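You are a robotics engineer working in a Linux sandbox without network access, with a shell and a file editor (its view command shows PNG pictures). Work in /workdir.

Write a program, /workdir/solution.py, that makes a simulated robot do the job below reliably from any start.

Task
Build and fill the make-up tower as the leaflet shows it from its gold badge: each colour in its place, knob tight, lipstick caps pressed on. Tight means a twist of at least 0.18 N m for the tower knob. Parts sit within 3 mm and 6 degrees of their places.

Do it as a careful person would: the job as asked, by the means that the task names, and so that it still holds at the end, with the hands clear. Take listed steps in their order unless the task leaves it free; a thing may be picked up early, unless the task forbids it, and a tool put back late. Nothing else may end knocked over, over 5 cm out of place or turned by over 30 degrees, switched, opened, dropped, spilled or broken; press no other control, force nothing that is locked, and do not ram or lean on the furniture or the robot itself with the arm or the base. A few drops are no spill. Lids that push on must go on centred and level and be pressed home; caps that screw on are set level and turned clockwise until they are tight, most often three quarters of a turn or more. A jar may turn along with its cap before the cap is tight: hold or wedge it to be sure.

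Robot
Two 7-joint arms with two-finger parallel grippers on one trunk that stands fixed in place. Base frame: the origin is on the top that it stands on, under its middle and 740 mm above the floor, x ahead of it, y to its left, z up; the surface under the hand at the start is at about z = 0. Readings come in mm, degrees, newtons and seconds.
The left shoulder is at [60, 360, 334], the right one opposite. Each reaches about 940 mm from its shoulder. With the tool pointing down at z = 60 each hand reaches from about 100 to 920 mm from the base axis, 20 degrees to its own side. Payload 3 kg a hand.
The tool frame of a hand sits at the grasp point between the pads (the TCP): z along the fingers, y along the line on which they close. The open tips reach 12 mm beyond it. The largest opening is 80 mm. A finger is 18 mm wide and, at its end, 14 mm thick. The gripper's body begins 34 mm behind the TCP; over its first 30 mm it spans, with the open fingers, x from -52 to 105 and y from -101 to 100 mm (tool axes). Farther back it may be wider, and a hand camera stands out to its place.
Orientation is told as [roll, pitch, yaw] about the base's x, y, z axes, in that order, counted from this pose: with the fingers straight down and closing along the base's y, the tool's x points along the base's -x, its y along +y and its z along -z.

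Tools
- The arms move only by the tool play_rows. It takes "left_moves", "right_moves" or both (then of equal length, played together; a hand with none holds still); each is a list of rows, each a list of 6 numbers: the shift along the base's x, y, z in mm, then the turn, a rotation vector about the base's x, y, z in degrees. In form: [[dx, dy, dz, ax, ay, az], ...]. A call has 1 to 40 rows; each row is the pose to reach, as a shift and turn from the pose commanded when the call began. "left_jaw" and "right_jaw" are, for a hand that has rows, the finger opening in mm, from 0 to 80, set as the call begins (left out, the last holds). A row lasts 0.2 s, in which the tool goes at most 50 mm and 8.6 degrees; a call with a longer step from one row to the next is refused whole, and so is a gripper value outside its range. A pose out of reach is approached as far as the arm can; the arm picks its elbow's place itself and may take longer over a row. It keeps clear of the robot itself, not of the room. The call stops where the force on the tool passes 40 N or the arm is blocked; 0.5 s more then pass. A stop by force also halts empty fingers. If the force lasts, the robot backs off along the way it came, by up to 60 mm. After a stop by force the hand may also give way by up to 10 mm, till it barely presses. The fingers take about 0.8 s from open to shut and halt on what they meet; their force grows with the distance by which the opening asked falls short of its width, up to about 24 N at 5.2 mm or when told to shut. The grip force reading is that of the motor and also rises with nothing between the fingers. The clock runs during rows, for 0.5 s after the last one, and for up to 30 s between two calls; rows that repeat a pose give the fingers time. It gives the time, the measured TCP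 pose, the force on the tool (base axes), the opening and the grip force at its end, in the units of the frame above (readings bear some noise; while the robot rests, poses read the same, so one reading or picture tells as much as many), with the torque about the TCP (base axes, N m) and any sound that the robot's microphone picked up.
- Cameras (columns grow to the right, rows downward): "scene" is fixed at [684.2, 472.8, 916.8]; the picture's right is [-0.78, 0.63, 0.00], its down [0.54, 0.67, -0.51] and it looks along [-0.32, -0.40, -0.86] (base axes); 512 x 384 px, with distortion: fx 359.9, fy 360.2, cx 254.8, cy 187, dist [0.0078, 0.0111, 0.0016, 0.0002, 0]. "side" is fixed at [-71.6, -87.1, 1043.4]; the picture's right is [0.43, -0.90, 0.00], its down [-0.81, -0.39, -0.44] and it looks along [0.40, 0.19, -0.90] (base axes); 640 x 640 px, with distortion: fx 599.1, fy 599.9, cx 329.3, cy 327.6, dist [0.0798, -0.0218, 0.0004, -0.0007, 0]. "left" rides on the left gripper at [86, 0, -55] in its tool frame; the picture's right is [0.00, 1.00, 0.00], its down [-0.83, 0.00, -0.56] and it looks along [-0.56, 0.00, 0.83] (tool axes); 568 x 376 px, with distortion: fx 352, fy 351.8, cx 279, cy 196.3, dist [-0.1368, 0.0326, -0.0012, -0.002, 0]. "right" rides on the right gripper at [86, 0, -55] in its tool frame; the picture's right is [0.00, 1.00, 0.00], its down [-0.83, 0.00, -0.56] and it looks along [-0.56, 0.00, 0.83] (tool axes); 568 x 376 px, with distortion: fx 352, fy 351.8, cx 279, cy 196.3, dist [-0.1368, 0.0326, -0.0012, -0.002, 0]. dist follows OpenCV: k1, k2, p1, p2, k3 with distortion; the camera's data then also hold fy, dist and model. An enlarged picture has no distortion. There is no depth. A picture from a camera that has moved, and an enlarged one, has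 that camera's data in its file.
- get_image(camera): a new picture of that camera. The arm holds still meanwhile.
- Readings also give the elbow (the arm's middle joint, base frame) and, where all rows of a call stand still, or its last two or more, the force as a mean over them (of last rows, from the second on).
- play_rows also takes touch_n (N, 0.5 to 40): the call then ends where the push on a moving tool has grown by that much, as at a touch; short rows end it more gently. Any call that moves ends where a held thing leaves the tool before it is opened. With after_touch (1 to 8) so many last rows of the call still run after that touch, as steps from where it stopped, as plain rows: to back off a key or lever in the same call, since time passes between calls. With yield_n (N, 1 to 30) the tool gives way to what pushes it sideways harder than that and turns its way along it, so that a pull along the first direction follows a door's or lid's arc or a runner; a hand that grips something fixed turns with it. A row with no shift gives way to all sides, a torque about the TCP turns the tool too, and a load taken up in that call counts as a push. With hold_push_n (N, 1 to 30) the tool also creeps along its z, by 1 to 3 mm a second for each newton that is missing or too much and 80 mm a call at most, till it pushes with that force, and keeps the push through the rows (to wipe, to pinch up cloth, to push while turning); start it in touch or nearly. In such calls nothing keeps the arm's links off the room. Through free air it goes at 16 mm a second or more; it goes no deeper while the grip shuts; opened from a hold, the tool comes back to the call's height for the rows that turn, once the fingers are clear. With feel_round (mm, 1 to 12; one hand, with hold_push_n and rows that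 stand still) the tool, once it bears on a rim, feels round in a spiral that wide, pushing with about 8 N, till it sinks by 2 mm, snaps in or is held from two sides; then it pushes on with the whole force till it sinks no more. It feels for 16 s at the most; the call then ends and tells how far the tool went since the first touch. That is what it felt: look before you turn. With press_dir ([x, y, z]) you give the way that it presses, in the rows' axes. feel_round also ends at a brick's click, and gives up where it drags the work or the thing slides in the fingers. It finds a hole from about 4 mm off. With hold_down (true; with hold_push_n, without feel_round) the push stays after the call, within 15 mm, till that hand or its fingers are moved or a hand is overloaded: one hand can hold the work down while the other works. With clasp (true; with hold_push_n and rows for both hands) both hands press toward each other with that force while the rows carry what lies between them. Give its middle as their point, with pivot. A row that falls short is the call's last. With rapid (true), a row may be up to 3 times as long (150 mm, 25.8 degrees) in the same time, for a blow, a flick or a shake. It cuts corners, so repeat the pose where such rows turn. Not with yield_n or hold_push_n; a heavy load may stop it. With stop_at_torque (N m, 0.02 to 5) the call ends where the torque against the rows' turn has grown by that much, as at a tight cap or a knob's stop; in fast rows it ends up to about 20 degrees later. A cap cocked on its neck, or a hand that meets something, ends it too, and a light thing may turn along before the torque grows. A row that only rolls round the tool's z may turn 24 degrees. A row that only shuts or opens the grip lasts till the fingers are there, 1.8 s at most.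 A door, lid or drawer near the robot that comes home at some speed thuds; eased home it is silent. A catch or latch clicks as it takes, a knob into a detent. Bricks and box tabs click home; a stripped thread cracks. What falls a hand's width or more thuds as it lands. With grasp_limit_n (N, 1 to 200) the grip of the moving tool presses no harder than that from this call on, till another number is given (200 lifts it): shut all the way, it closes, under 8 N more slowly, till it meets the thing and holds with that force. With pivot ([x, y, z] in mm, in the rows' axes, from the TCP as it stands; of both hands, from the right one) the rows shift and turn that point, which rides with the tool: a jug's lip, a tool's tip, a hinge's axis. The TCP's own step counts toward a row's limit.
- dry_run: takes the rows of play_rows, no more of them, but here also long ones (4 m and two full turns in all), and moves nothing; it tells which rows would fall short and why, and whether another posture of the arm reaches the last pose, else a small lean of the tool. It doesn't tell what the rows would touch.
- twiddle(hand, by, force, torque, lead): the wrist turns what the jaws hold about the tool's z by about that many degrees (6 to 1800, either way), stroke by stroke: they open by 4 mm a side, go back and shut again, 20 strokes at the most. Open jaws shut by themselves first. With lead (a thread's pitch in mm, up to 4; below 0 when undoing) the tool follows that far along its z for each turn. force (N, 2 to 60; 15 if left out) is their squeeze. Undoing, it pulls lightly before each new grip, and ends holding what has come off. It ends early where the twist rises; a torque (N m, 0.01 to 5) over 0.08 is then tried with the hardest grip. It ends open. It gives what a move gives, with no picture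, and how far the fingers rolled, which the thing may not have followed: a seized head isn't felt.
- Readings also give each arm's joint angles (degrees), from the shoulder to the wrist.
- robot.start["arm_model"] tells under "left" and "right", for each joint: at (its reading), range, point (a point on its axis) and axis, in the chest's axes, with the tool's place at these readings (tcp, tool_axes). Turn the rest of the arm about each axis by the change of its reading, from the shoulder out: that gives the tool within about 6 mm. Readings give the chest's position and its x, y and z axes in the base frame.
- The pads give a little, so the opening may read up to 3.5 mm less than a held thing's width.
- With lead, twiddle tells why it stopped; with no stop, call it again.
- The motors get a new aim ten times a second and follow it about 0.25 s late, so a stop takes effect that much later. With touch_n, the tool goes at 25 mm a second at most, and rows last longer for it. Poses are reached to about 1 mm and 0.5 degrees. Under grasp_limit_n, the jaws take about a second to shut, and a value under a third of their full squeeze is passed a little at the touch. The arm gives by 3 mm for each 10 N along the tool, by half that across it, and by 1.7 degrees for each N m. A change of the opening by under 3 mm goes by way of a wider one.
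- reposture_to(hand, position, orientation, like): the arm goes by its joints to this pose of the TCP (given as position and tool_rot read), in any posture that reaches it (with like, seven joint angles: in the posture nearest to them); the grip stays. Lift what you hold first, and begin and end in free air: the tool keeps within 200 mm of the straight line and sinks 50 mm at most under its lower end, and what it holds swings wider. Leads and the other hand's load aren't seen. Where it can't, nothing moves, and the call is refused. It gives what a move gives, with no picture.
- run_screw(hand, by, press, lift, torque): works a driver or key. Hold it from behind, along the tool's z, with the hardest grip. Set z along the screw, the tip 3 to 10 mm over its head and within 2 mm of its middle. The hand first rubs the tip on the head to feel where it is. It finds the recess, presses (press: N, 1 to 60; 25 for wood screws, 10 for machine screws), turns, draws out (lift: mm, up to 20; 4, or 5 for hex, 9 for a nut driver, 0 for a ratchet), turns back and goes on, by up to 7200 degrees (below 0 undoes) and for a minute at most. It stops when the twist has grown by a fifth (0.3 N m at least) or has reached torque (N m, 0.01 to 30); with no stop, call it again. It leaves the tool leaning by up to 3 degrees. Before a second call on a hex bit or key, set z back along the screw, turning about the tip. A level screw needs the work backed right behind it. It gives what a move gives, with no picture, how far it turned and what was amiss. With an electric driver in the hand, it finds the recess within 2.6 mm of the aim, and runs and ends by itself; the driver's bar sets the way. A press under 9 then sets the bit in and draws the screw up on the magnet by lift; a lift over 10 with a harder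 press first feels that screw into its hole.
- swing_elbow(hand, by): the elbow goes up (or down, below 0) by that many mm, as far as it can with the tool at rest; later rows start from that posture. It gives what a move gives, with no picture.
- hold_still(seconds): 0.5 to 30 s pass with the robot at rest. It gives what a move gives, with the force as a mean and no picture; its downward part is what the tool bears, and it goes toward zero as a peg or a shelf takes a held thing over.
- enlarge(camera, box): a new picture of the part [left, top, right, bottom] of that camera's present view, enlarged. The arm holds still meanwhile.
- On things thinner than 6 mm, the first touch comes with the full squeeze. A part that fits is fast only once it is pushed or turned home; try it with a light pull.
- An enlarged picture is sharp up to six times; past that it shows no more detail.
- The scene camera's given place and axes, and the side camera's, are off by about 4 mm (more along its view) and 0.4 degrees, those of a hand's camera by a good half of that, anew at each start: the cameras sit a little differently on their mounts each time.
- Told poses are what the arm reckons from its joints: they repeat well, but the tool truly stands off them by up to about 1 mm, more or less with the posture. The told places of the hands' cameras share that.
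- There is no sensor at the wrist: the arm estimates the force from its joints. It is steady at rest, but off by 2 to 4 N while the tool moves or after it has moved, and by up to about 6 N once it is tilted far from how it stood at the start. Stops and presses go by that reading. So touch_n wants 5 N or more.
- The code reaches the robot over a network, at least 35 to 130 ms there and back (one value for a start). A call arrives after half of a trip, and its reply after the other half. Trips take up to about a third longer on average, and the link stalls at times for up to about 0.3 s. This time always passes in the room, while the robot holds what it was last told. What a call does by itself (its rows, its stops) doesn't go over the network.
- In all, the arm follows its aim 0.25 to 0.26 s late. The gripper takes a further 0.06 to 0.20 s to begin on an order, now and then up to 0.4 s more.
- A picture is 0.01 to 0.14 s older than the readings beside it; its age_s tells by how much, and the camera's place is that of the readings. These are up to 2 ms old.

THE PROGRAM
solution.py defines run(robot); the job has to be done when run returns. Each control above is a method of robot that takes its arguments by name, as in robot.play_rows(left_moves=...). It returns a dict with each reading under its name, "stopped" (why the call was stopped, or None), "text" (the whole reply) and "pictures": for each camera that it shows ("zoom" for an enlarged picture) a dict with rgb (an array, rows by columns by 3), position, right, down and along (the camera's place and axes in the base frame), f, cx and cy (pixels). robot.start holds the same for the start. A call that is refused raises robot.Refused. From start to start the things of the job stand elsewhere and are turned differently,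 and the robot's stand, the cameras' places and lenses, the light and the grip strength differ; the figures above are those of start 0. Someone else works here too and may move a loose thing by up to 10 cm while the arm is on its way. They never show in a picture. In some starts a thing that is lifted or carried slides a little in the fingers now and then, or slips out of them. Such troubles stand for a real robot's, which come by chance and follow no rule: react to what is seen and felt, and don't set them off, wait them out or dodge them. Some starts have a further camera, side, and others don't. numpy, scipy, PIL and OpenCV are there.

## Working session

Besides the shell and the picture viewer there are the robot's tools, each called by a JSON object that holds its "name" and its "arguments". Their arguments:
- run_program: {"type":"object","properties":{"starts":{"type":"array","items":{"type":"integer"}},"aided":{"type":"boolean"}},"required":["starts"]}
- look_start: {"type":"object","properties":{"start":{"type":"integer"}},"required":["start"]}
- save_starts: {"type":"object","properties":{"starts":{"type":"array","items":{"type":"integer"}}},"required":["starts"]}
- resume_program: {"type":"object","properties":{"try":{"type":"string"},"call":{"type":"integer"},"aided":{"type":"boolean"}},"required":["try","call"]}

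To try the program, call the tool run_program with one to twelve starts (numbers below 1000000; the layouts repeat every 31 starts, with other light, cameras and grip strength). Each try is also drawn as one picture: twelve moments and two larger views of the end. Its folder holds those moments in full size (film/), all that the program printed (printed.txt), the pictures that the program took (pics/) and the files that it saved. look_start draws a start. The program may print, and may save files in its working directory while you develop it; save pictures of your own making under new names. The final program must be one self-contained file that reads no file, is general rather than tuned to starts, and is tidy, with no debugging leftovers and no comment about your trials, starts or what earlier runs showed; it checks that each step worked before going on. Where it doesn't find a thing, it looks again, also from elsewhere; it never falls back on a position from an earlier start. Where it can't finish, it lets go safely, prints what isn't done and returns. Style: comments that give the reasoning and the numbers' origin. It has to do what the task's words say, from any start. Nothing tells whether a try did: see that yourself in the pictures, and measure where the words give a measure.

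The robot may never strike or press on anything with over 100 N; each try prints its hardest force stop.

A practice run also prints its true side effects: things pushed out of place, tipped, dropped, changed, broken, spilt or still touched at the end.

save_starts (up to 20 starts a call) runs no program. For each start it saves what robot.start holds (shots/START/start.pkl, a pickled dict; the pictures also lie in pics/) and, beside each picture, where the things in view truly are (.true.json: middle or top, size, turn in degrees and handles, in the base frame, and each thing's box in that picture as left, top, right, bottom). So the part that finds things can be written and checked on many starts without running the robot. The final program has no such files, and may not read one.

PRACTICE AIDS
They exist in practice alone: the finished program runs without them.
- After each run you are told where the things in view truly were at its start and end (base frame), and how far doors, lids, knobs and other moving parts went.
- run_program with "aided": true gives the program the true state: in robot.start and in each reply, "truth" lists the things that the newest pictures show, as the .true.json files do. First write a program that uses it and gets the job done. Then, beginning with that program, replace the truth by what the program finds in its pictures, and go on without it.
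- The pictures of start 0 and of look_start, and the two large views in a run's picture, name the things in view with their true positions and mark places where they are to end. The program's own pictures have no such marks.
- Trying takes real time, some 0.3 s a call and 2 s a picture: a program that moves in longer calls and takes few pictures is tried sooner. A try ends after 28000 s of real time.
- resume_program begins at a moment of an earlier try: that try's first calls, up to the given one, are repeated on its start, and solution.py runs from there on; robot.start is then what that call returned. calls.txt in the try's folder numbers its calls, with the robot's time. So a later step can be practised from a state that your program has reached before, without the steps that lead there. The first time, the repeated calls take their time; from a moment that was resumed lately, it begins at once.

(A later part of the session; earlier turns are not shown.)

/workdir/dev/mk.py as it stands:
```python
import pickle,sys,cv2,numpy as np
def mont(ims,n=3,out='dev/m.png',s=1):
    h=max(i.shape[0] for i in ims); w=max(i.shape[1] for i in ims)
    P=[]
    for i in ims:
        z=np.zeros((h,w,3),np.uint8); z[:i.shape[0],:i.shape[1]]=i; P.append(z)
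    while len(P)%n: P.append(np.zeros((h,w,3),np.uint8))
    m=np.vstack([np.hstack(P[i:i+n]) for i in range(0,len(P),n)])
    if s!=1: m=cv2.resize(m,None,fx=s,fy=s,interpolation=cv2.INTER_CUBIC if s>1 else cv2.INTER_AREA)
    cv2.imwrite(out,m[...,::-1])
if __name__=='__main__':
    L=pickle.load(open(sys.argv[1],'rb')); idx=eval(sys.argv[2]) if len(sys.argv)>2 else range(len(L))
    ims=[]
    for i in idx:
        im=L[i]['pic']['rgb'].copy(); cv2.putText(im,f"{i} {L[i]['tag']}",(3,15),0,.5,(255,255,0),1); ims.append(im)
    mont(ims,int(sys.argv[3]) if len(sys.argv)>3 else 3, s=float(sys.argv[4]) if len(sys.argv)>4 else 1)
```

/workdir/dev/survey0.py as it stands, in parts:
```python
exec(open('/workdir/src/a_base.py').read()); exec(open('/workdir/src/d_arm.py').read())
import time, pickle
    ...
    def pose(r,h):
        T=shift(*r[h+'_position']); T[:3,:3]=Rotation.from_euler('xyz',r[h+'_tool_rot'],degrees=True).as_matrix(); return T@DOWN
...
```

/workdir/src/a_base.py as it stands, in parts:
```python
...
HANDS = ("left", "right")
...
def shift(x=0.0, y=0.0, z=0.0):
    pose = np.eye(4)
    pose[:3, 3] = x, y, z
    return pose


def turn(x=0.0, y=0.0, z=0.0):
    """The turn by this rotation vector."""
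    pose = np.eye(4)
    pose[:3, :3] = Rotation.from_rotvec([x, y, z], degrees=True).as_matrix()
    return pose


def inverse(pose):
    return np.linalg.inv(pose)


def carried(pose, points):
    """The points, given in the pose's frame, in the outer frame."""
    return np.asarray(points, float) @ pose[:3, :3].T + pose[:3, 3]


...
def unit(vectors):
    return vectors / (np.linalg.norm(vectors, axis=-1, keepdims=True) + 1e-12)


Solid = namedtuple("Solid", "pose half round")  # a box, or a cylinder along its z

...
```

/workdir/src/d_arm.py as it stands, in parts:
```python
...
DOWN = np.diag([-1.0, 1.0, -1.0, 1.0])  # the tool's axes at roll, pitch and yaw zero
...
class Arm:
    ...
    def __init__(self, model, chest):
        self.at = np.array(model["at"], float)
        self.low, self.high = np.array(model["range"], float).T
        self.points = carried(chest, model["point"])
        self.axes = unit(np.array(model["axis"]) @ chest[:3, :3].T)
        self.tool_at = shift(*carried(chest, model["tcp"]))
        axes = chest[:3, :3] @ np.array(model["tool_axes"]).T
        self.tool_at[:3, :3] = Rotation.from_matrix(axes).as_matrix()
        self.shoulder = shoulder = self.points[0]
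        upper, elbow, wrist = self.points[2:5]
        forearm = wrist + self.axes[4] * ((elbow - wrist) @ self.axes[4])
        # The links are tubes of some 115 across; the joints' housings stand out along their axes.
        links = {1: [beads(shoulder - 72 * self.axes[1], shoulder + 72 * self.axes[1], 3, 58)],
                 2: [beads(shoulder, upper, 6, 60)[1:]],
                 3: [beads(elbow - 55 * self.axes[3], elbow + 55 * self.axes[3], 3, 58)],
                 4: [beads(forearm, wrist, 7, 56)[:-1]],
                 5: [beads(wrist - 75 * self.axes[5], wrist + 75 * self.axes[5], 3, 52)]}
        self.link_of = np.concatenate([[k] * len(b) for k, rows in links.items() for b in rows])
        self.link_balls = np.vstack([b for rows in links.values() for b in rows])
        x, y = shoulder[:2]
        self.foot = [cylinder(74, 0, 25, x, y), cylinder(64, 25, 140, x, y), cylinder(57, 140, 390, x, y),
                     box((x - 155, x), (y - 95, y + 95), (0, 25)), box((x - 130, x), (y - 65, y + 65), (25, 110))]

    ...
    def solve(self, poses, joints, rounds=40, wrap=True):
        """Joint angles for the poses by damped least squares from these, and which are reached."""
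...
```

View /workdir/dev/m.png

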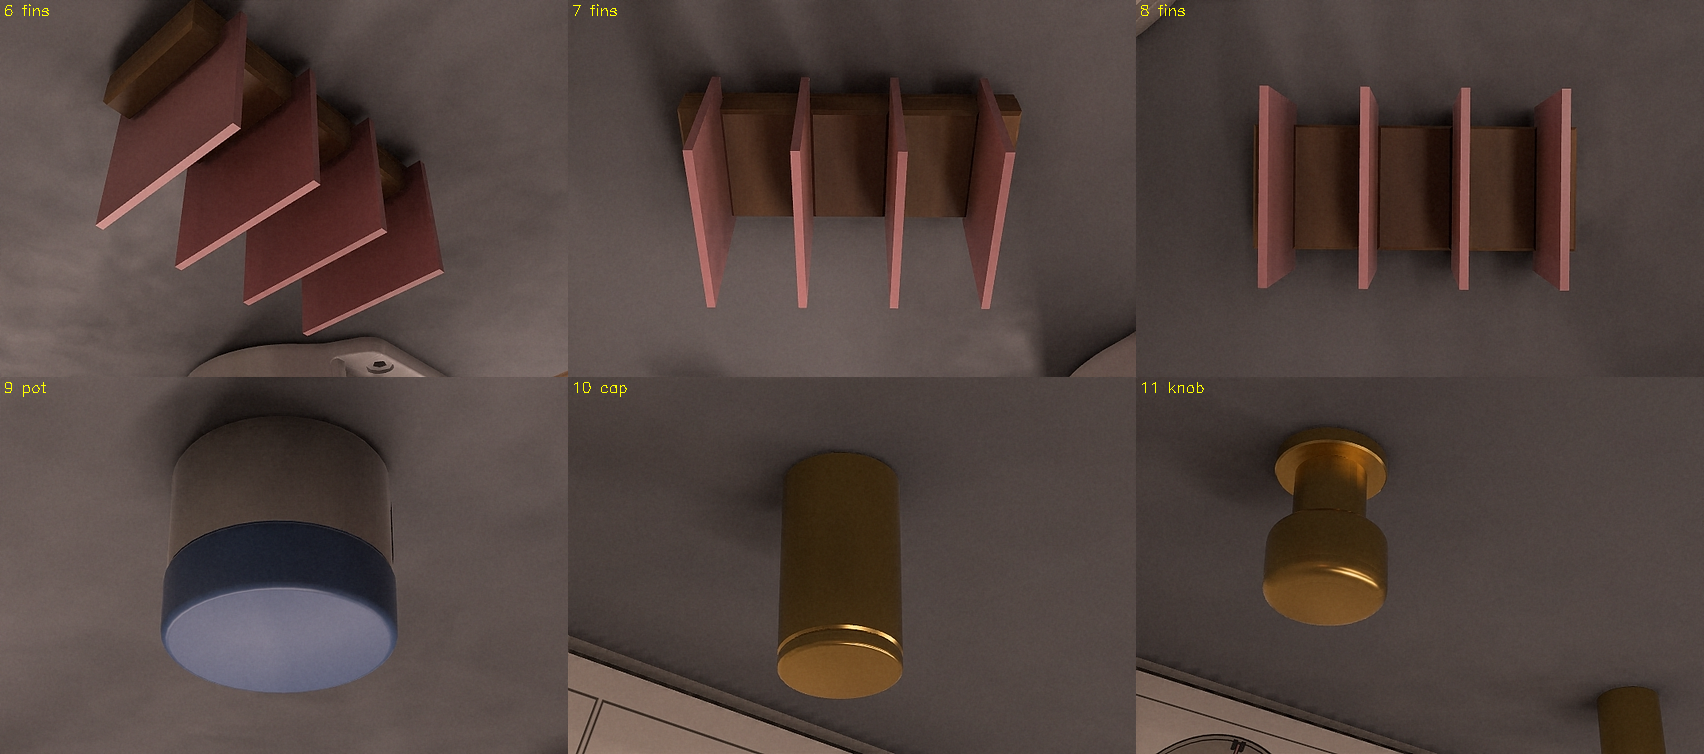

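```bash
cd /workdir; python3 - <<'E'
s=open('src/a_base.py').read()
i=s.index('Solid = namedtuple')
s=s[:i]+'''# A box, or a cylinder along its z. A cylinder may have a bore and a rounded upper edge.
Solid = namedtuple("Solid", "pose half paint round bore fillet", defaults=(False, 0.0, 0.0))


def cylinder(radius, low, high, paint=None, x=0.0, y=0.0, bore=0.0, fillet=0.0):
    half = np.array([radius, radius, (high - low) / 2])
    return Solid(shift(x, y, (low + high) / 2), half, paint, True, bore, fillet)


def box(xs, ys, zs, paint=None):
    spans = np.array([xs, ys, zs], float)
    return Solid(shift(*spans.mean(1)), np.abs(spans[:, 1] - spans[:, 0]) / 2, paint)


def placed(pose, solids):
    return [solid._replace(pose=pose @ solid.pose) for solid in solids]


def fourfold(solids):
    return [solid for k in range(4) for solid in placed(turn(z=90 * k), solids)]


def distance(points, solid):
    """From each point to the solid's surface, below zero inside it."""
    local = (points - solid.pose[:3, 3]) @ solid.pose[:3, :3]
    if solid.round:
        radius = np.hypot(local[..., 0], local[..., 1])
        wall = np.maximum(radius - solid.half[0], solid.bore - radius if solid.bore else -np.inf)
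        out = np.stack([wall, np.abs(local[..., 2]) - solid.half[2]], -1)
    else:
        out = np.abs(local) - solid.half
    return np.linalg.norm(np.maximum(out, 0), axis=-1) + np.minimum(out.max(-1), 0)


def clearance(centres, radii, solids, enough=40.0):
    """The least gap between balls (the last but one axis) and solids, up to `enough`."""
    gap = np.full(centres.shape[:-2], enough)
    each = centres.reshape(-1, *centres.shape[-2:])
    low, high = each.min(0) - radii[:, None] - enough, each.max(0) + radii[:, None] + enough
    for solid in solids:
        extent = np.abs(solid.pose[:3, :3]) @ solid.half
        middle = solid.pose[:3, 3]
        near = ((middle + extent > low) & (middle - extent < high)).all(1)
        if near.any():
            gap = np.minimum(gap, (distance(centres[..., near, :], solid) - radii[near]).min(-1))
    return gap


def round_span(start, rays, radius):
    """Where rays enter and leave an endless cylinder about the z axis."""
    square = rays[:, 0] ** 2 + rays[:, 1] ** 2 + 1e-12
    middle = -(rays[:, :2] @ start[:2]) / square
    half = middle ** 2 - (start[:2] @ start[:2] - radius ** 2) / square
    half = np.where(half > 0, np.sqrt(np.abs(half)), -np.inf)
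    return middle - half, middle + half


def cast(origin, rays, solids):
    """For each ray, the number of the first solid that it meets (or -1) and the normal there."""
    depth, which = np.full(len(rays), np.inf), np.full(len(rays), -1)
    normals = np.tile([0.0, 0.0, 1.0], (len(rays), 1))
    for number, solid in enumerate(solids):
        towards = solid.pose[:3, 3] - origin
        along = rays @ towards
        near = np.flatnonzero(towards @ towards - along * np.abs(along) < solid.half @ solid.half)
        if not len(near):
            continue
        start, local = -towards @ solid.pose[:3, :3], rays[near] @ solid.pose[:3, :3] + 1e-12
        enter = (-np.sign(local) * solid.half - start) / local
        leave = (np.sign(local) * solid.half - start) / local
        if solid.round:
            enter[:, 1] = -np.inf
            enter[:, 0], leave[:, 0] = round_span(start, local, solid.half[0])
        face, first, last = enter.argmax(1), enter.max(1), leave.min(1)
        normal = -np.eye(3)[face] * np.sign(local)
        if solid.round:
            inside = np.zeros(len(near), bool)
            if solid.bore:
                opens, closes = round_span(start, local, solid.bore)
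                inside = (opens < first) & (first < closes)
                first = np.where(inside, closes, first)
            outward = unit((start + np.clip(first, 0, 1e4)[:, None] * local) * [1, 1, 0])
            normal = np.where(inside[:, None], -outward, np.where(face[:, None] == 0, outward, normal))
        hit = (0 < first) & (first < last) & (first < depth[near])
        depth[near[hit]], which[near[hit]] = first[hit], number
        normals[near[hit]] = normal[hit] @ solid.pose[:3, :3].T
    return which, normals, depth
'''
open('src/a_base.py','w').write(s)
s=open('src/d_arm.py').read()
s=s.replace('cylinder(74, 0, 25, x, y), cylinder(64, 25, 140, x, y), cylinder(57, 140, 390, x, y),','cylinder(74, 0, 25, None, x, y), cylinder(64, 25, 140, None, x, y),\n                     cylinder(57, 140, 390, None, x, y),')
open('src/d_arm.py','w').write(s)
E
cat > src/b_parts.py <<'E'


# ---------------------------------------------------------------- the things
# Sizes are measured in close pictures. Each thing's frame lies at the middle of its foot.

POTS = ("black", "yellow", "green", "blue")
LIPSTICKS = ("purple", "pink", "orange", "red")
FLOOR, DECK = 14.0, 70.0  # the heights on which the fins and pots, and the tray, come to rest
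RING, SOCKET, FIN_MIDDLE = 53.2, 39.8, 48.0  # distances from the tower's axis

SHAPES = {
    "base": [cylinder(83, 0, FLOOR, "white"), cylinder(87, 1.4, 24.2, "white", bore=83),
             box((-13, 13), (-13, 13), (FLOOR, DECK), "white"), box((-8, 8), (-8, 8), (DECK, 74.6), "white"),
             cylinder(3, 74.6, 90, "gold"),
             *fourfold([cylinder(23, FLOOR, 19, "white", RING / 2 ** 0.5, RING / 2 ** 0.5, bore=20.3),
                        *[box((13, 19), (1.75 * side, 4.75 * side), (FLOOR, 66), "white") for side in (-1, 1)],
                        *[box((76, 83), (1.75 * side, 4.75 * side), (FLOOR, 26), "white") for side in (-1, 1)]])],
    "fin": [box((-34, 34), (-1.5, 1.5), (0, 55), "fin")],
    "tray": [cylinder(56.5, 0, 6, "white", bore=11.9),
             *fourfold([box((8.35, 12), (-12, 12), (0, 6), "white"),
                        cylinder(13.9, 6, 22, "white", SOCKET, bore=10.8)])],
    "knob": [cylinder(12.5, 0, 3.5, "gold"), cylinder(8, 3.5, 18, "gold"), cylinder(13, 18, 36, "gold", fillet=2.5)],
    "cap": [cylinder(10.3, 0, 37, "gold", fillet=0.5)],
    **{colour: [cylinder(19, 0, 21, "glass"), cylinder(19.6, 21, 33, colour, fillet=1.5)] for colour in POTS},
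    **{colour: [cylinder(10, 0, 34, colour), cylinder(7.5, 34, 52, "gold"), cylinder(6, 52, 62, colour, fillet=4)]
       for colour in LIPSTICKS},
    "fin rack": [box((-20, 20), (-60, 60), (0, 15), "dark wood")],
    "wooden rack": [box((-95, 95), (-22, 22), (0, 15), "wood")],
}
E
cat > dev/common.py <<'E'
import pickle, glob, sys, re, time
sys.path.insert(0,'/workdir/dev')
from mk import mont
import os
for f in ('a_base','b_parts','d_arm','c_vision'):
    if os.path.exists(f'/workdir/src/{f}.py'): exec(compile(open(f'/workdir/src/{f}.py').read(),f'/workdir/src/{f}.py','exec'))
def kind_of(name):
    for k in ('base','fin','tray','cap','knob'):
        if name.endswith(k): return k
    return name.split()[0]
def truth_things(T):
    out=[]
    for t in T:
        k=kind_of(t['name']); c=t['centre']
        out.append((k,shift(c[0],c[1],t['foot_top_z'][0])@turn(z=t['yaw']-(90 if k=='base' else 0))))
    return out
def read_pose(r,h):
    T=shift(*r[h+'_position']); T[:3,:3]=Rotation.from_euler('xyz',r[h+'_tool_rot'],degrees=True).as_matrix(); return T@DOWN
SURV={int(re.search(r'start(\d+)',f).group(1)):f for f in glob.glob('/workdir/runs/01[01]_start*/log.pkl')}
E
cat > src/c_vision.py <<'E'


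# ---------------------------------------------------------------- pictures

class Picture:
    """One picture with its camera. Colours are scaled so that the table's grey is one."""

    def __init__(self, data, mount=np.eye(4), grey=None):
        self.rgb = data["rgb"]
        self.told = shift(*data["position"])
        axes = np.column_stack([data["right"], data["down"], data["along"]])
        self.told[:3, :3] = Rotation.from_matrix(axes).as_matrix()
        self.camera = self.told @ mount
        self.focal = np.array([data["f"], data.get("fy", data["f"])])
        self.centre = np.array([data["cx"], data["cy"]])
        self.lens = np.array(data.get("dist", np.zeros(5)), float)
        self.size = np.array(self.rgb.shape[1::-1])
        smooth = cv2.GaussianBlur(self.rgb.astype(np.float32), (0, 0), 0.9)
        self.grey = table_grey(smooth) if grey is None else grey
        self.colours = (smooth / self.grey).astype(np.float32)

    def pixels(self, points, camera=None):
        camera = self.camera if camera is None else camera
        local = (points - camera[:3, 3]) @ camera[:3, :3]
        x, y = np.moveaxis(np.clip(local[..., :2] / np.maximum(local[..., 2:], 1), -2, 2), -1, 0)
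        k1, k2, p1, p2, k3 = self.lens
        square = x * x + y * y
        radial = 1 + square * (k1 + square * (k2 + square * k3))
        bent = np.stack([x * radial + 2 * p1 * x * y + p2 * (square + 2 * x * x),
                         y * radial + 2 * p2 * x * y + p1 * (square + 2 * y * y)], -1)
        return bent * self.focal + self.centre

    def rays(self, pixels):
        bent = (np.asarray(pixels, float).reshape(-1, 1, 2) - self.centre) / self.focal
        straight = cv2.undistortPoints(bent, np.eye(3), self.lens).reshape(-1, 2)
        return unit(np.c_[straight, np.ones(len(straight))]) @ self.camera[:3, :3].T

    def on_level(self, pixels, height):
        """Where the rays through these pixels meet that height."""
        rays = self.rays(pixels)
        return self.camera[:3, 3] + rays * ((height - self.camera[2, 3]) / np.minimum(rays[:, 2:], -1e-3))

    def inside(self, pixels, margin=3):
        return ((pixels > margin) & (pixels < self.size - 1 - margin)).all(-1)

    def at(self, pixels):
        """The colours at these pixels, which come in rows."""
        return cv2.remap(self.colours, pixels.astype(np.float32), None, cv2.INTER_LINEAR,
                         borderMode=cv2.BORDER_REPLICATE)


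def table_grey(rgb):
    """The commonest colour without much hue, which is the table's."""
    sample = rgb[::4, ::4].reshape(-1, 3) + 1
    tint = np.log(sample / sample.mean(1, keepdims=True))
    plain = np.abs(tint).max(1) < 0.16
    return np.median(sample[plain if plain.any() else slice(None)], 0)
E
cat > dev/col.py <<'E'
from common import *
import collections
D=collections.defaultdict(list)
for s,f in SURV.items():
    L=pickle.load(open(f,'rb'))
    for h in HANDS:
        LL=[l for l in L if l['hand']==h]
        g=np.median([Picture(l['pic']).grey for l in LL],0)
        for l in LL:
            P=Picture(l['pic'],grey=g)
            for k,T in truth_things(l['truth']):
                c=P.pixels(T[:3,3]+[0,0,20]); 
                if not P.inside(c,40) or c[1]>260: continue
                R=60 if k in('base','tray') else 28
                gx,gy=np.meshgrid(np.arange(-R,R+1)+int(c[0]),np.arange(-R,R+1)+int(c[1])); px=np.c_[gx.ravel(),gy.ravel()]
                S=placed(T,SHAPES[k]); w,n,_=cast(P.camera[:3,3],P.rays(px),S)
                lab=np.where(w<0,-1,w*2+(n[:,2]>.5)).reshape(gx.shape)
                col=P.at(np.dstack([gx,gy]))
                for v in np.unique(lab):
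                    if v<0: continue
                    m=cv2.erode((lab==v).astype(np.uint8),np.ones((3,3) if k in LIPSTICKS else (5,5)))>0
                    if m.sum()>3: D[(S[v//2].paint,k if S[v//2].paint in('gold','white') and k not in LIPSTICKS else '','top' if v%2 else 'side')].append(np.median(col[m],0))
for k,v in sorted(D.items()):
    v=np.array(v); lg=np.log(v); a=lg[:,0]-lg[:,1]; b=lg[:,2]-lg[:,1]; br=v.max(1)
    q=lambda x:'%5.2f %5.2f %5.2f'%tuple(np.percentile(x,[5,50,95]))
    print('%-26s'%(' '.join(k)),len(v),np.round(np.median(v,0),2),'| r/g',q(a),'| b/g',q(b),'| max',q(br))
E
python3 dev/col.py
```

```text
black  side                6 [0.27 0.26 0.27] | r/g -0.01  0.06  0.09 | b/g -0.06 -0.04  0.08 | max  0.22  0.28  0.58
black  top                 25 [0.66 0.64 0.64] | r/g -0.00  0.02  0.03 | b/g -0.01  0.01  0.04 | max  0.45  0.66  1.06
blue  side                 4 [0.4  0.48 0.64] | r/g -0.24 -0.23 -0.14 | b/g  0.20  0.32  0.33 | max  0.57  0.64  0.92
blue  top                  28 [0.95 1.15 1.47] | r/g -0.28 -0.19 -0.13 | b/g  0.20  0.26  0.34 | max  1.18  1.47  1.79
fin  side                  77 [0.85 0.51 0.48] | r/g  0.33  0.45  0.56 | b/g -0.21 -0.07 -0.01 | max  0.55  0.85  1.20
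glass  side                65 [0.58 0.57 0.5 ] | r/g -0.10  0.04  0.12 | b/g -0.37 -0.06 -0.00 | max  0.39  0.60  0.89
gold  side                 91 [0.79 0.52 0.29] | r/g  0.27  0.42  0.67 | b/g -0.84 -0.57 -0.06 | max  0.52  0.79  1.11
gold base side             2 [1.14 0.92 0.55] | r/g  0.20  0.22  0.24 | b/g -0.60 -0.52 -0.44 | max  1.08  1.14  1.20
gold cap side              45 [0.64 0.54 0.3 ] | r/g  0.12  0.19  0.23 | b/g -0.73 -0.56 -0.26 | max  0.47  0.64  0.73
gold cap top               56 [1.13 0.88 0.42] | r/g -0.02  0.25  0.27 | b/g -0.82 -0.72 -0.17 | max  0.90  1.13  2.62
green  side                6 [0.64 0.77 0.59] | r/g -0.28 -0.21 -0.12 | b/g -0.33 -0.30 -0.20 | max  0.55  0.77  1.19
green  top                 30 [1.13 1.43 1.08] | r/g -0.28 -0.25 -0.18 | b/g -0.33 -0.29 -0.22 | max  1.24  1.43  1.67
orange  side               36 [1.03 0.66 0.42] | r/g  0.22  0.49  0.66 | b/g -0.69 -0.32 -0.08 | max  0.68  1.03  1.51
orange  top                28 [1.47 0.87 0.55] | r/g  0.40  0.57  0.67 | b/g -0.64 -0.44 -0.22 | max  1.14  1.47  1.83
pink  side                 38 [0.97 0.65 0.68] | r/g  0.23  0.51  0.62 | b/g  0.00  0.13  0.20 | max  0.66  0.97  1.46
pink  top                  26 [1.37 0.91 1.05] | r/g  0.26  0.49  0.62 | b/g  0.04  0.15  0.20 | max  1.20  1.37  1.74
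purple  side               45 [0.51 0.37 0.49] | r/g  0.14  0.40  0.76 | b/g  0.05  0.40  0.77 | max  0.37  0.53  0.85
purple  top                31 [0.79 0.46 0.79] | r/g  0.25  0.52  0.65 | b/g  0.21  0.51  0.63 | max  0.56  0.81  1.04
red  side                  51 [0.81 0.33 0.33] | r/g  0.29  0.88  1.43 | b/g -0.34  0.03  0.10 | max  0.60  0.81  1.24
red  top                   33 [1.16 0.45 0.48] | r/g  0.44  0.84  1.19 | b/g -0.09  0.03  0.09 | max  0.65  1.16  1.40
white base side            67 [0.99 0.94 0.85] | r/g  0.03  0.06  0.08 | b/g -0.11 -0.08 -0.04 | max  0.76  0.99  1.52
white base top             70 [1.59 1.53 1.43] | r/g  0.02  0.04  0.05 | b/g -0.08 -0.06 -0.04 | max  1.26  1.59  1.82
white tray side            53 [0.9  0.86 0.79] | r/g  0.02  0.06  0.08 | b/g -0.12 -0.09 -0.06 | max  0.58  0.90  1.27
white tray top             28 [1.61 1.54 1.45] | r/g  0.02  0.04  0.05 | b/g -0.07 -0.07 -0.04 | max  1.43  1.61  1.83
yellow  side               2 [0.74 0.61 0.31] | r/g  0.16  0.18  0.21 | b/g -0.87 -0.69 -0.51 | max  0.69  0.74  0.78
yellow  top                29 [1.87 1.57 0.6 ] | r/g  0.15  0.17  0.20 | b/g -1.03 -0.96 -0.60 | max  1.64  1.87  2.17
```

```bash
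cd /workdir; cat > src/c_vision.py <<'E'


# ---------------------------------------------------------------- pictures

# Red, green and blue of faces that look up, in parts of the table's grey, as measured in pictures.
PAINTS = {"table": (0.85, 0.85, 0.85), "white": (1.6, 1.53, 1.43), "glass": (1.15, 1.1, 1.0),
          "gold": (1.2, 0.93, 0.42), "fin": (1.6, 1.0, 0.94), "wood": (1.3, 0.9, 0.6), "dark wood": (0.8, 0.55, 0.4),
          "black": (0.55, 0.55, 0.55), "yellow": (1.87, 1.57, 0.6), "green": (1.13, 1.43, 1.08),
          "blue": (0.92, 1.13, 1.47), "purple": (0.8, 0.46, 0.8), "pink": (1.5, 0.9, 1.04),
          "orange": (1.55, 0.87, 0.52), "red": (1.3, 0.45, 0.46), None: (np.nan,) * 3}


def tint(colours):
    """Hue and strength of colours, whatever their brightness, as complex numbers."""
    red, green, blue = np.moveaxis(np.log(np.asarray(colours) + 0.03), -1, 0)
    return (red - blue) / 2 ** 0.5 + 1j * (red + blue - 2 * green) / 6 ** 0.5


def likeness(colours, paint):
    """From 0 to 1, how much the colours look like the paint. Shine and blur weaken a hue but keep it."""
    seen, bright = tint(colours), colours.mean(-1)
    if paint in ("white", "black"):
        level = (bright - 1.1) / 0.3 if paint == "white" else (0.95 - bright) / 0.35
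        return np.clip(level, 0, 1) * np.clip((0.25 - np.abs(seen)) / 0.1, 0, 1)
    wanted = tint(PAINTS[paint])
    seen = seen * np.conj(wanted) / abs(wanted)
    strong = np.clip(2.5 * seen.real / abs(wanted) - 0.5, 0, 1)
    return strong * np.exp(-(seen.imag / (0.03 + 0.2 * np.abs(seen))) ** 2)


def table_grey(rgb):
    """The middle one of the colours without much hue, which is the table's."""
    sample = rgb[::4, ::4].reshape(-1, 3) + 1.0
    plain = np.abs(tint(sample)) < 0.22
    return np.median(sample[plain] if plain.any() else sample, 0)


class Picture:
    """One picture of a hand camera, in parts of the table's grey.

    `mount` is how the camera sits off its told place; `riders` are the fingers and their load.
    """

    def __init__(self, data, grey, mount, riders):
        self.told = shift(*data["position"])
        axes = np.column_stack([data["right"], data["down"], data["along"]])
        self.told[:3, :3] = Rotation.from_matrix(axes).as_matrix()
        self.camera, self.riders = self.told @ mount, riders
        self.focal = np.array([data["f"], data.get("fy", data["f"])])
        self.centre = np.array([data["cx"], data["cy"]])
        self.lens = np.array(data.get("dist", np.zeros(5)), float)
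        self.size = np.array(data["rgb"].shape[1::-1])
        self.colours = cv2.GaussianBlur((data["rgb"] / grey).astype(np.float32), (0, 0), 0.9)

    def pixels(self, points, camera=None):
        camera = self.camera if camera is None else camera
        local = (points - camera[:3, 3]) @ camera[:3, :3]
        x, y = np.moveaxis(np.clip(local[..., :2] / np.maximum(local[..., 2:], 1), -1.5, 1.5), -1, 0)
        k1, k2, p1, p2, k3 = self.lens
        square = x * x + y * y
        radial = 1 + square * (k1 + square * (k2 + square * k3))
        bent = np.stack([x * radial + 2 * p1 * x * y + p2 * (square + 2 * x * x),
                         y * radial + 2 * p2 * x * y + p1 * (square + 2 * y * y)], -1)
        return bent * self.focal + self.centre

    def inside(self, pixels, margin=3):
        return ((pixels > margin) & (pixels < self.size - 1 - margin)).all(-1)

    def at(self, pixels, image=None):
        """The colours, or another image's values, at a table of pixels."""
        return cv2.remap(self.colours if image is None else image, pixels.astype(np.float32), None,
                         cv2.INTER_LINEAR, borderMode=cv2.BORDER_REPLICATE)

    def shows(self, points, others=()):
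        """Which of the points are in the picture and not hidden."""
        eye = self.camera[:3, 3]
        hidden = cast(eye, unit(points - eye), [*self.riders, *others])[2] < np.linalg.norm(points - eye, axis=1)
        return self.inside(self.pixels(points)) & ~hidden


# ---------------------------------------------------------------- matching shapes to pictures

def edges(solid, eye, spacing):
    """Rows of point, direction and the way to the rounded corner, along the solid's edges."""
    def line(start, end):
        count = max(1, round(np.linalg.norm(end - start) / spacing))
        points = start + np.outer((np.arange(count) + 0.5) / count, end - start)
        return np.c_[points, np.tile(unit(end - start), (count, 1)), np.zeros((count, 3))]

    rows, (radius, _, half) = [], solid.half
    if solid.round:
        eye = carried(inverse(solid.pose), eye)
        for wall, z in itertools.product([radius, solid.bore][:1 + bool(solid.bore)], (-half, half)):
            angles = np.linspace(0, 2 * np.pi, round(2 * np.pi * wall / spacing), endpoint=False)
            out = np.c_[np.cos(angles), np.sin(angles), 0 * angles]
            sunk = -0.29 * solid.fillet * (z > 0) * (out + [0, 0, 1])  # a quarter round's middle
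            rows.append(np.c_[wall * out + [0, 0, z], np.cross([0, 0, 1], out), sunk])
        for side in (-1, 1) if np.hypot(*eye[:2]) > radius else ():
            angle = np.arctan2(eye[1], eye[0]) + side * np.arccos(radius / np.hypot(*eye[:2]))
            limb = radius * np.array([np.cos(angle), np.sin(angle), 0])
            rows.append(line(limb - [0, 0, half], limb + [0, 0, half - solid.fillet]))
    else:
        for corner, axis in itertools.product(itertools.product((-1, 1), repeat=3), range(3)):
            if corner[axis] < 0:
                start = solid.half * corner
                rows.append(line(start, start * (1 - 2 * np.eye(3)[axis])))
    rows = np.vstack(rows).reshape(-1, 3, 3) @ solid.pose[:3, :3].T
    rows[:, 0] += solid.pose[:3, 3]
    return rows


class Outline:
    """The edges of a shape that a picture should show, and the step in colour across each.

    Looking for that very step keeps a match off shadows and off the other side of a thin wall.
    """

    def __init__(self, picture, shape, pose, others, camera=None):
        camera = picture.camera if camera is None else camera
        eye, solids = camera[:3, 3], placed(pose, shape)
        depth = np.linalg.norm(pose[:3, 3] - eye)
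        spacing = max(1 + max(solid.half.max() for solid in shape) / 35, 2.5 * depth / picture.focal[0])
        rows = [edges(solid, eye, spacing) for solid in solids]
        owner = np.repeat(np.arange(len(rows)), [len(r) for r in rows])
        points, directions, sunk = np.moveaxis(np.vstack(rows), 1, 0)
        across = unit(np.cross(points - eye, directions))
        solids += [*others, *picture.riders]
        paints = np.array([PAINTS[solid.paint] for solid in solids] + [PAINTS["table"]])
        sides, own = [], []
        for side in (-0.2, 0.2):
            which, normals, far = cast(eye, unit(points + side * across - eye), solids)
            # Upright faces get about half the light, and what lies behind an edge is in its shade.
            shade = (0.55 + 0.45 * normals[:, 2].clip(0)) * np.where((which == owner) | (which < 0), 1, 0.87)
            sides.append(paints[which] * shade[:, None])
            own.append(which == owner)
        step = np.nan_to_num(sides[1] - sides[0])
        pixels = picture.pixels(points + sunk, camera)
        along = unit(picture.pixels(points + sunk + 0.1 * directions, camera) - pixels)
        normals = along[:, ::-1] * [-1, 1]
        scale = ((picture.pixels(points + sunk + across, camera) - pixels) * normals).sum(1)
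        size = np.linalg.norm(step, axis=1)
        keep = (own[0] | own[1]) & (size > 0.2) & picture.inside(pixels)
        self.picture, self.count = picture, keep.sum()
        self.points = carried(inverse(pose), (points + sunk)[keep])
        self.normals = (normals * np.sign(scale)[:, None])[keep]
        self.scale = np.abs(scale[keep])  # pixels to a mm
        self.step, self.weights = (step / (size[:, None] ** 2 + 1e-9))[keep], np.minimum(size[keep], 0.8)
        self.inward = np.where(own[1], 1.0, -1.0)[keep]
        self.paints = np.array([solid.paint for solid in shape], object)[owner[keep]]

    def agreement(self, poses, width):
        """For each pose, the weighted sum of the steps that are found within `width` mm."""
        pixels = self.picture.pixels(self.points @ poses[:, :3, :3].transpose(0, 2, 1) + poses[:, None, :3, 3])
        half = self.normals * np.maximum(width * self.scale, 1.3)[:, None]
        found = ((self.picture.at(pixels + half) - self.picture.at(pixels - half)) * self.step).sum(-1)
        return np.clip(found / 0.5, -1, 1) @ self.weights

    def painted(self, pose, paint):
        """The likeness to the paint just inside the edges that should have it."""
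        pixels = self.picture.pixels(carried(pose, self.points))
        pixels += self.normals * (self.inward * np.maximum(self.scale, 2))[:, None]
        return likeness(self.picture.at(pixels[None])[0], paint)[self.paints == paint]

    def measure(self, pixels, reach):
        """How far from these pixels the steps lie within `reach` mm, and how sure each is."""
        span = np.maximum(reach * self.scale, 1.5)[:, None]
        offsets = np.linspace(-1, 1, 21) * span
        spots, half = pixels[:, None] + offsets[..., None] * self.normals[:, None], self.normals[:, None]
        half = half * np.maximum(span / 8, 0.8)[..., None]
        found = ((self.picture.at(spots + half) - self.picture.at(spots - half)) * self.step[:, None]).sum(-1)
        best = (found * np.exp(-0.5 * (offsets / span) ** 2)).argmax(1)
        rows = np.arange(len(best))
        for _ in range(3):  # the nearer steps were favoured; this climbs to the chosen one's peak
            best = np.clip(best, 1, 19)
            best += np.sign(found[rows, best + 1] - found[rows, best - 1]).astype(int) * (
                np.maximum(found[rows, best + 1], found[rows, best - 1]) > found[rows, best])
        inner = np.clip(best, 1, 19)
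        before, peak, after = (found[rows, inner + k] for k in (-1, 0, 1))
        fine = np.clip(0.5 * (before - after) / np.minimum(before - 2 * peak + after, -1e-6), -1, 1)
        sure = np.clip(peak / 0.2, 0, 1) ** 2 * (best == inner) * self.weights
        return offsets[rows, inner] + fine * span[:, 0] / 10, sure


def outlines(pictures, shape, pose, others):
    middle = carried(pose, [0, 0, 15])
    near = [solid for solid in others if distance(middle, solid) < 250]
    found = [Outline(picture, shape, pose, near) for picture in pictures
             if picture.inside(picture.pixels(middle), -picture.size[0] / 4)]
    return [outline for outline in found if outline.count >= 12]


def changed(pose, frame, change):
    """The pose after a shift and turn in the frame's axes, about the frame's origin."""
    return frame @ shift(*change[:3]) @ turn(*change[3:]) @ inverse(frame) @ pose


ON_TABLE = (20, 20, 0, 0, 0, 20)  # how far a standing thing may be off: x, y, z and the turns about them


def fit(pictures, shape, pose, others=(), spread=ON_TABLE, frame=None, reaches=(3, 1.5, 0.7), camera_spread=(0,) * 6):
    """Moves a shape, and the camera on its mount if that has a spread, till the edges match.

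    The spreads are the errors to be expected, in the axes of `frame` and of the camera.
    """
    frame = shift(*pose[:3, 3]) if frame is None else frame
    spread = np.r_[spread, camera_spread].astype(float)
    free, change = np.flatnonzero(spread), np.zeros(12)
    near = [solid for solid in others if distance(pose[:3, 3], solid) < 250]

    def state(change):
        return changed(pose, frame, change[:6]), shift(*change[6:9]) @ turn(*change[9:])

    for reach in reaches:
        trials = [state(change + 0.05 * np.eye(12)[k]) for k in free]
        now, mount = state(change)
        slopes, offsets, weights = [], [], []
        for picture in pictures:
            outline = Outline(picture, shape, now, near, picture.camera @ mount)
            if outline.count < 12:
                continue
            pixels = picture.pixels(carried(now, outline.points), picture.camera @ mount)
            offset, sure = outline.measure(pixels, reach)
            moves = [picture.pixels(carried(p, outline.points), picture.camera @ m) - pixels for p, m in trials]
            # A pixel's noise and the shape's own error make one unit; neighbours err alike, so that
            # a picture counts as some twenty measurements.
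            error = np.hypot(0.4, (0.15 + reach / 6) * outline.scale)
            slopes.append((np.stack(moves, 1) * outline.normals[:, None]).sum(-1) / 0.05 / error[:, None])
            offsets.append(offset / error)
            weights.append(sure * 20 / max(outline.weights.sum(), 20))
        if not slopes:
            break
        slopes, offsets, weights = np.vstack(slopes), np.concatenate(offsets), np.concatenate(weights)
        step, prior = np.zeros(len(free)), spread[free] ** -2.0
        for tolerance in (9, 4, 2, 1.5, 1.5):
            weighted = slopes.T * weights / (1 + ((offsets - slopes @ step) / tolerance) ** 2)
            step = np.linalg.solve(weighted @ slopes + np.diag(prior), weighted @ offsets - prior * change[free])
        change[free] += step
    return state(change)


def match(pictures, shape, pose, others=(), paint=None):
    """From 0 to 1, how well the two best pictures show the shape there; None if none can tell."""
    scores = []
    for outline in outlines(pictures, shape, pose, others):
        score = outline.agreement(pose[None], 0.6)[0] / (outline.weights.sum() + 2)
        if paint:
            colour = outline.painted(pose, paint)
            score *= min(1, 1.6 * colour.mean()) if len(colour) > 5 else 0.5
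        scores.append(score)
    return np.mean(sorted(scores)[-2:]) if scores else None


def search(pictures, shape, poses, radius, others=(), step=2.5):
    """Of the poses, each tried in steps within a radius, the one that fits the pictures best."""
    line = np.arange(-(radius // step), radius // step + 1) * step
    shifts = np.array([(x, y) for x in line for y in line if np.hypot(x, y) <= radius])
    best, best_score = poses[0], -np.inf
    for pose in poses:
        trials = np.tile(pose, (len(shifts), 1, 1))
        trials[:, :2, 3] += shifts
        seen = outlines(pictures, shape, pose, others)
        if seen:
            scores = sum(o.agreement(trials, 0.7 * step) for o in seen) / sum(o.weights.sum() + 5 for o in seen)
            if scores.max() > best_score:
                best, best_score = trials[scores.argmax()], scores.max()
    return best


CELL = 4.0  # of the table's map, which reaches as far as the arms do
MAP = np.stack(np.meshgrid(np.arange(-240, 900, CELL), np.arange(-900, 900, CELL), indexing="ij"), -1)


class Overview:
    """Pictures laid over each other on a map of the table, to tell where to look for a thing."""

    def __init__(self, pictures):
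        self.pictures, self.lookups = pictures, {}

    def paint_map(self, paint, height):
        """For each cell, the mean likeness to the paint in the two pictures that show it most."""
        if height not in self.lookups:
            points = np.dstack([MAP, np.full(MAP.shape[:2], height)])
            self.lookups[height] = [picture.pixels(points).astype(np.float32) for picture in self.pictures]
        total, views = np.zeros(MAP.shape[:2], np.float32), np.zeros(MAP.shape[:2], np.float32)
        for picture, pixels in zip(self.pictures, self.lookups[height]):
            shown = picture.inside(pixels) & (picture.at(pixels, picture.free) > 0.5)
            total += shown * picture.at(pixels, likeness(picture.colours, paint).astype(np.float32))
            views += shown
        return total / np.maximum(views, 1), views

    def spots(self, paint, height, radius, count, others):
        """The places where a patch of that paint and size stands out most."""
        level = self.paint_map(paint, height)[0]
        inner, outer = (cv2.GaussianBlur(level, (0, 0), k * radius / CELL) for k in (0.55, 1.2))
        patch = inner - outer
        peaks = np.argwhere((patch == cv2.dilate(patch, np.ones((5, 5)))) & (patch > 0.03))
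        peaks = sorted(map(tuple, peaks), key=lambda cell: -patch[cell])[:60]
        points = np.array([[*MAP[cell], 10] for cell in peaks]).reshape(-1, 1, 3)
        free = clearance(points, np.zeros(1), others) > 0 if len(points) else []
        return points[free, 0, :2][:count]
E
cat > dev/t1.py <<'E'
from common import *
def fingers(tool,opening):
    return placed(tool,[b for s in (-1,1) for b in (box((-10.5,10.5),(s*(opening/2-1.5),s*(opening/2+16)),(-7,13.5)),box((-12,12),(s*(opening/2+2),s*(opening/2+28)),(-40,-5)))])
def load(s):
    L=pickle.load(open(SURV[s],'rb')); P=[]
    for h in HANDS:
        LL=[l for l in L if l['hand']==h]; g=np.median([table_grey(l['pic']['rgb']) for l in LL],0)
        for l in LL:
            p=Picture(l['pic'],g,np.eye(4),fingers(read_pose(l['read'],h),80)); p.rgb=l['pic']['rgb']; p.hand=h
            p.free=np.ones((376,568),np.float32); p.free[285:,:170]=0; p.free[285:,395:]=0
            P.append(p)
    return P,truth_things(L[0]['truth'])
if __name__=='__main__':
    ims=[]
    for s in eval(sys.argv[1]):
        P,T=load(s); O=Overview(P); t=time.time()
        w=O.paint_map('white',0)[0]; b=O.paint_map('black',28)[0]; g=O.paint_map('gold',22)[0]; f=O.paint_map('fin',35)[0]; wd=O.paint_map('wood',15)[0]
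        print(time.time()-t)
        ims+=[(np.dstack([w,w,w])*255).astype(np.uint8),(np.dstack([np.maximum(f,g),np.maximum(g,wd),b])*255).astype(np.uint8)]
    mont(ims,4)
E
python3 dev/t1.py '[2,7,14,23,19,15]'
```

```text
Traceback (most recent call last):
  File "/workdir/dev/t1.py", line 16, in <module>
    P,T=load(s); O=Overview(P); t=time.time()
        ~~~~^^^
  File "/workdir/dev/t1.py", line 9, in load
    p=Picture(l['pic'],g,np.eye(4),fingers(read_pose(l['read'],h),80)); p.rgb=l['pic']['rgb']; p.hand=h
                                           ~~~~~~~~~^^^^^^^^^^^^^
  File "/workdir/dev/common.py", line 18, in read_pose
    T=shift(*r[h+'_position']); T[:3,:3]=Rotation.from_euler('xyz',r[h+'_tool_rot'],degrees=True).as_matrix(); return T@DOWN
             ~^^^^^^^^^^^^^^^
KeyError: 'left_position'
```

View /workdir/dev/m.png

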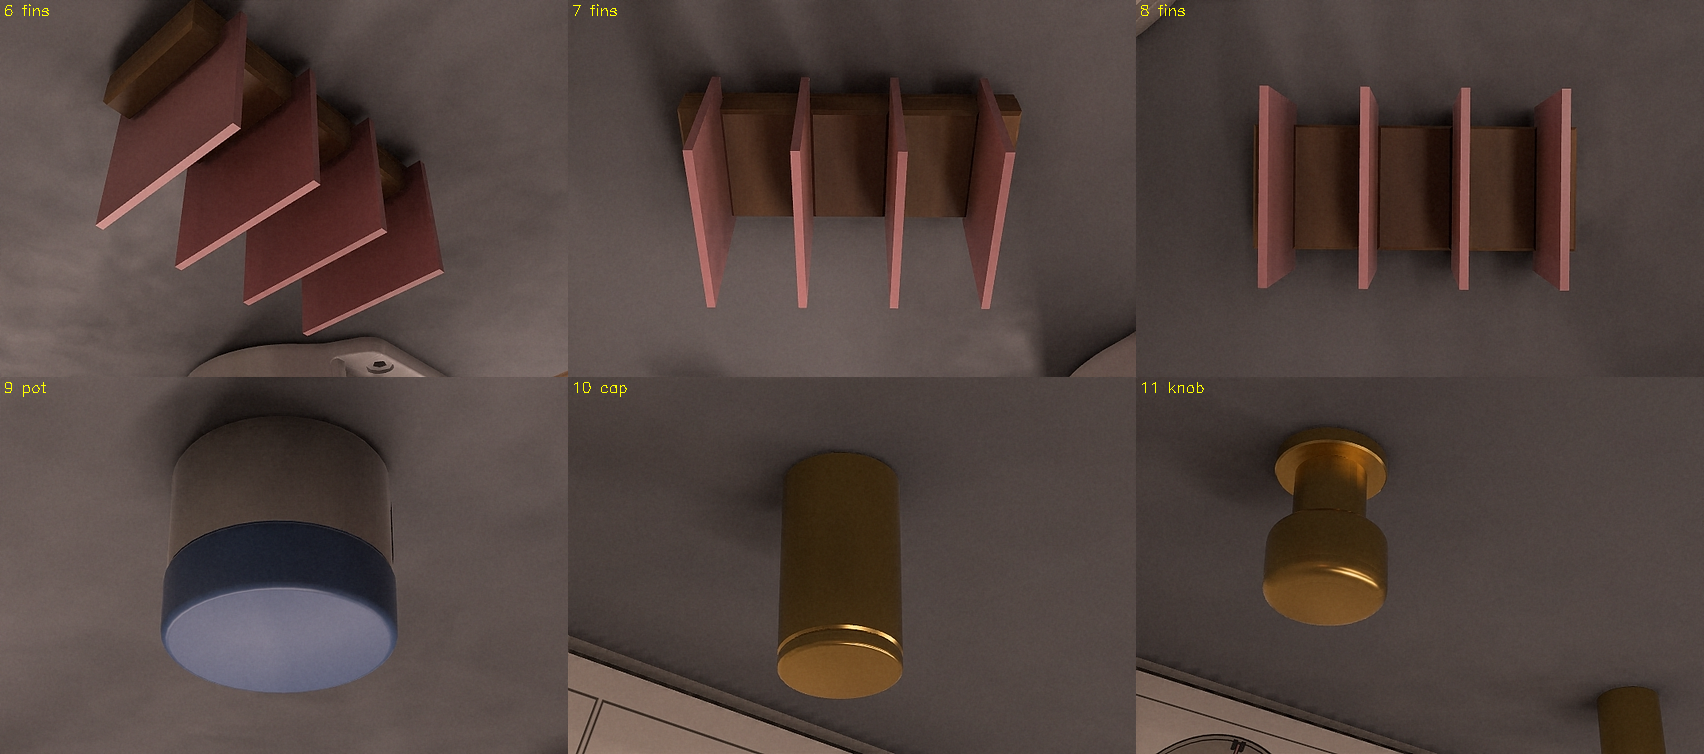

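```bash
cd /workdir; python3 - <<'E'
import pickle
L=pickle.load(open('runs/011_start2/log.pkl','rb')); print(L[0]['read'])
s=open('dev/t1.py').read()
s=s.replace("read_pose(l['read'],h)","tool_of(l['pic'])")
s=s.replace("def load(s):","""def tool_of(d):
    C=shift(*d['position']); C[:3,:3]=np.column_stack([d['right'],d['down'],d['along']])
    M=shift(86,0,-55); M[:3,:3]=np.column_stack([[0,1,0],[-.8273,0,-.5618],[-.5618,0,.8273]])
    return C@inverse(M)
def load(s):""")
open('dev/t1.py','w').write(s)
E
python3 dev/t1.py '[2,7,14,23,19,15]'
```

```text
{'stopped': None, 'taken': ''}
0.9119534492492676
0.5836396217346191
0.6009149551391602
0.764585018157959
0.775428295135498
0.8029983043670654
```

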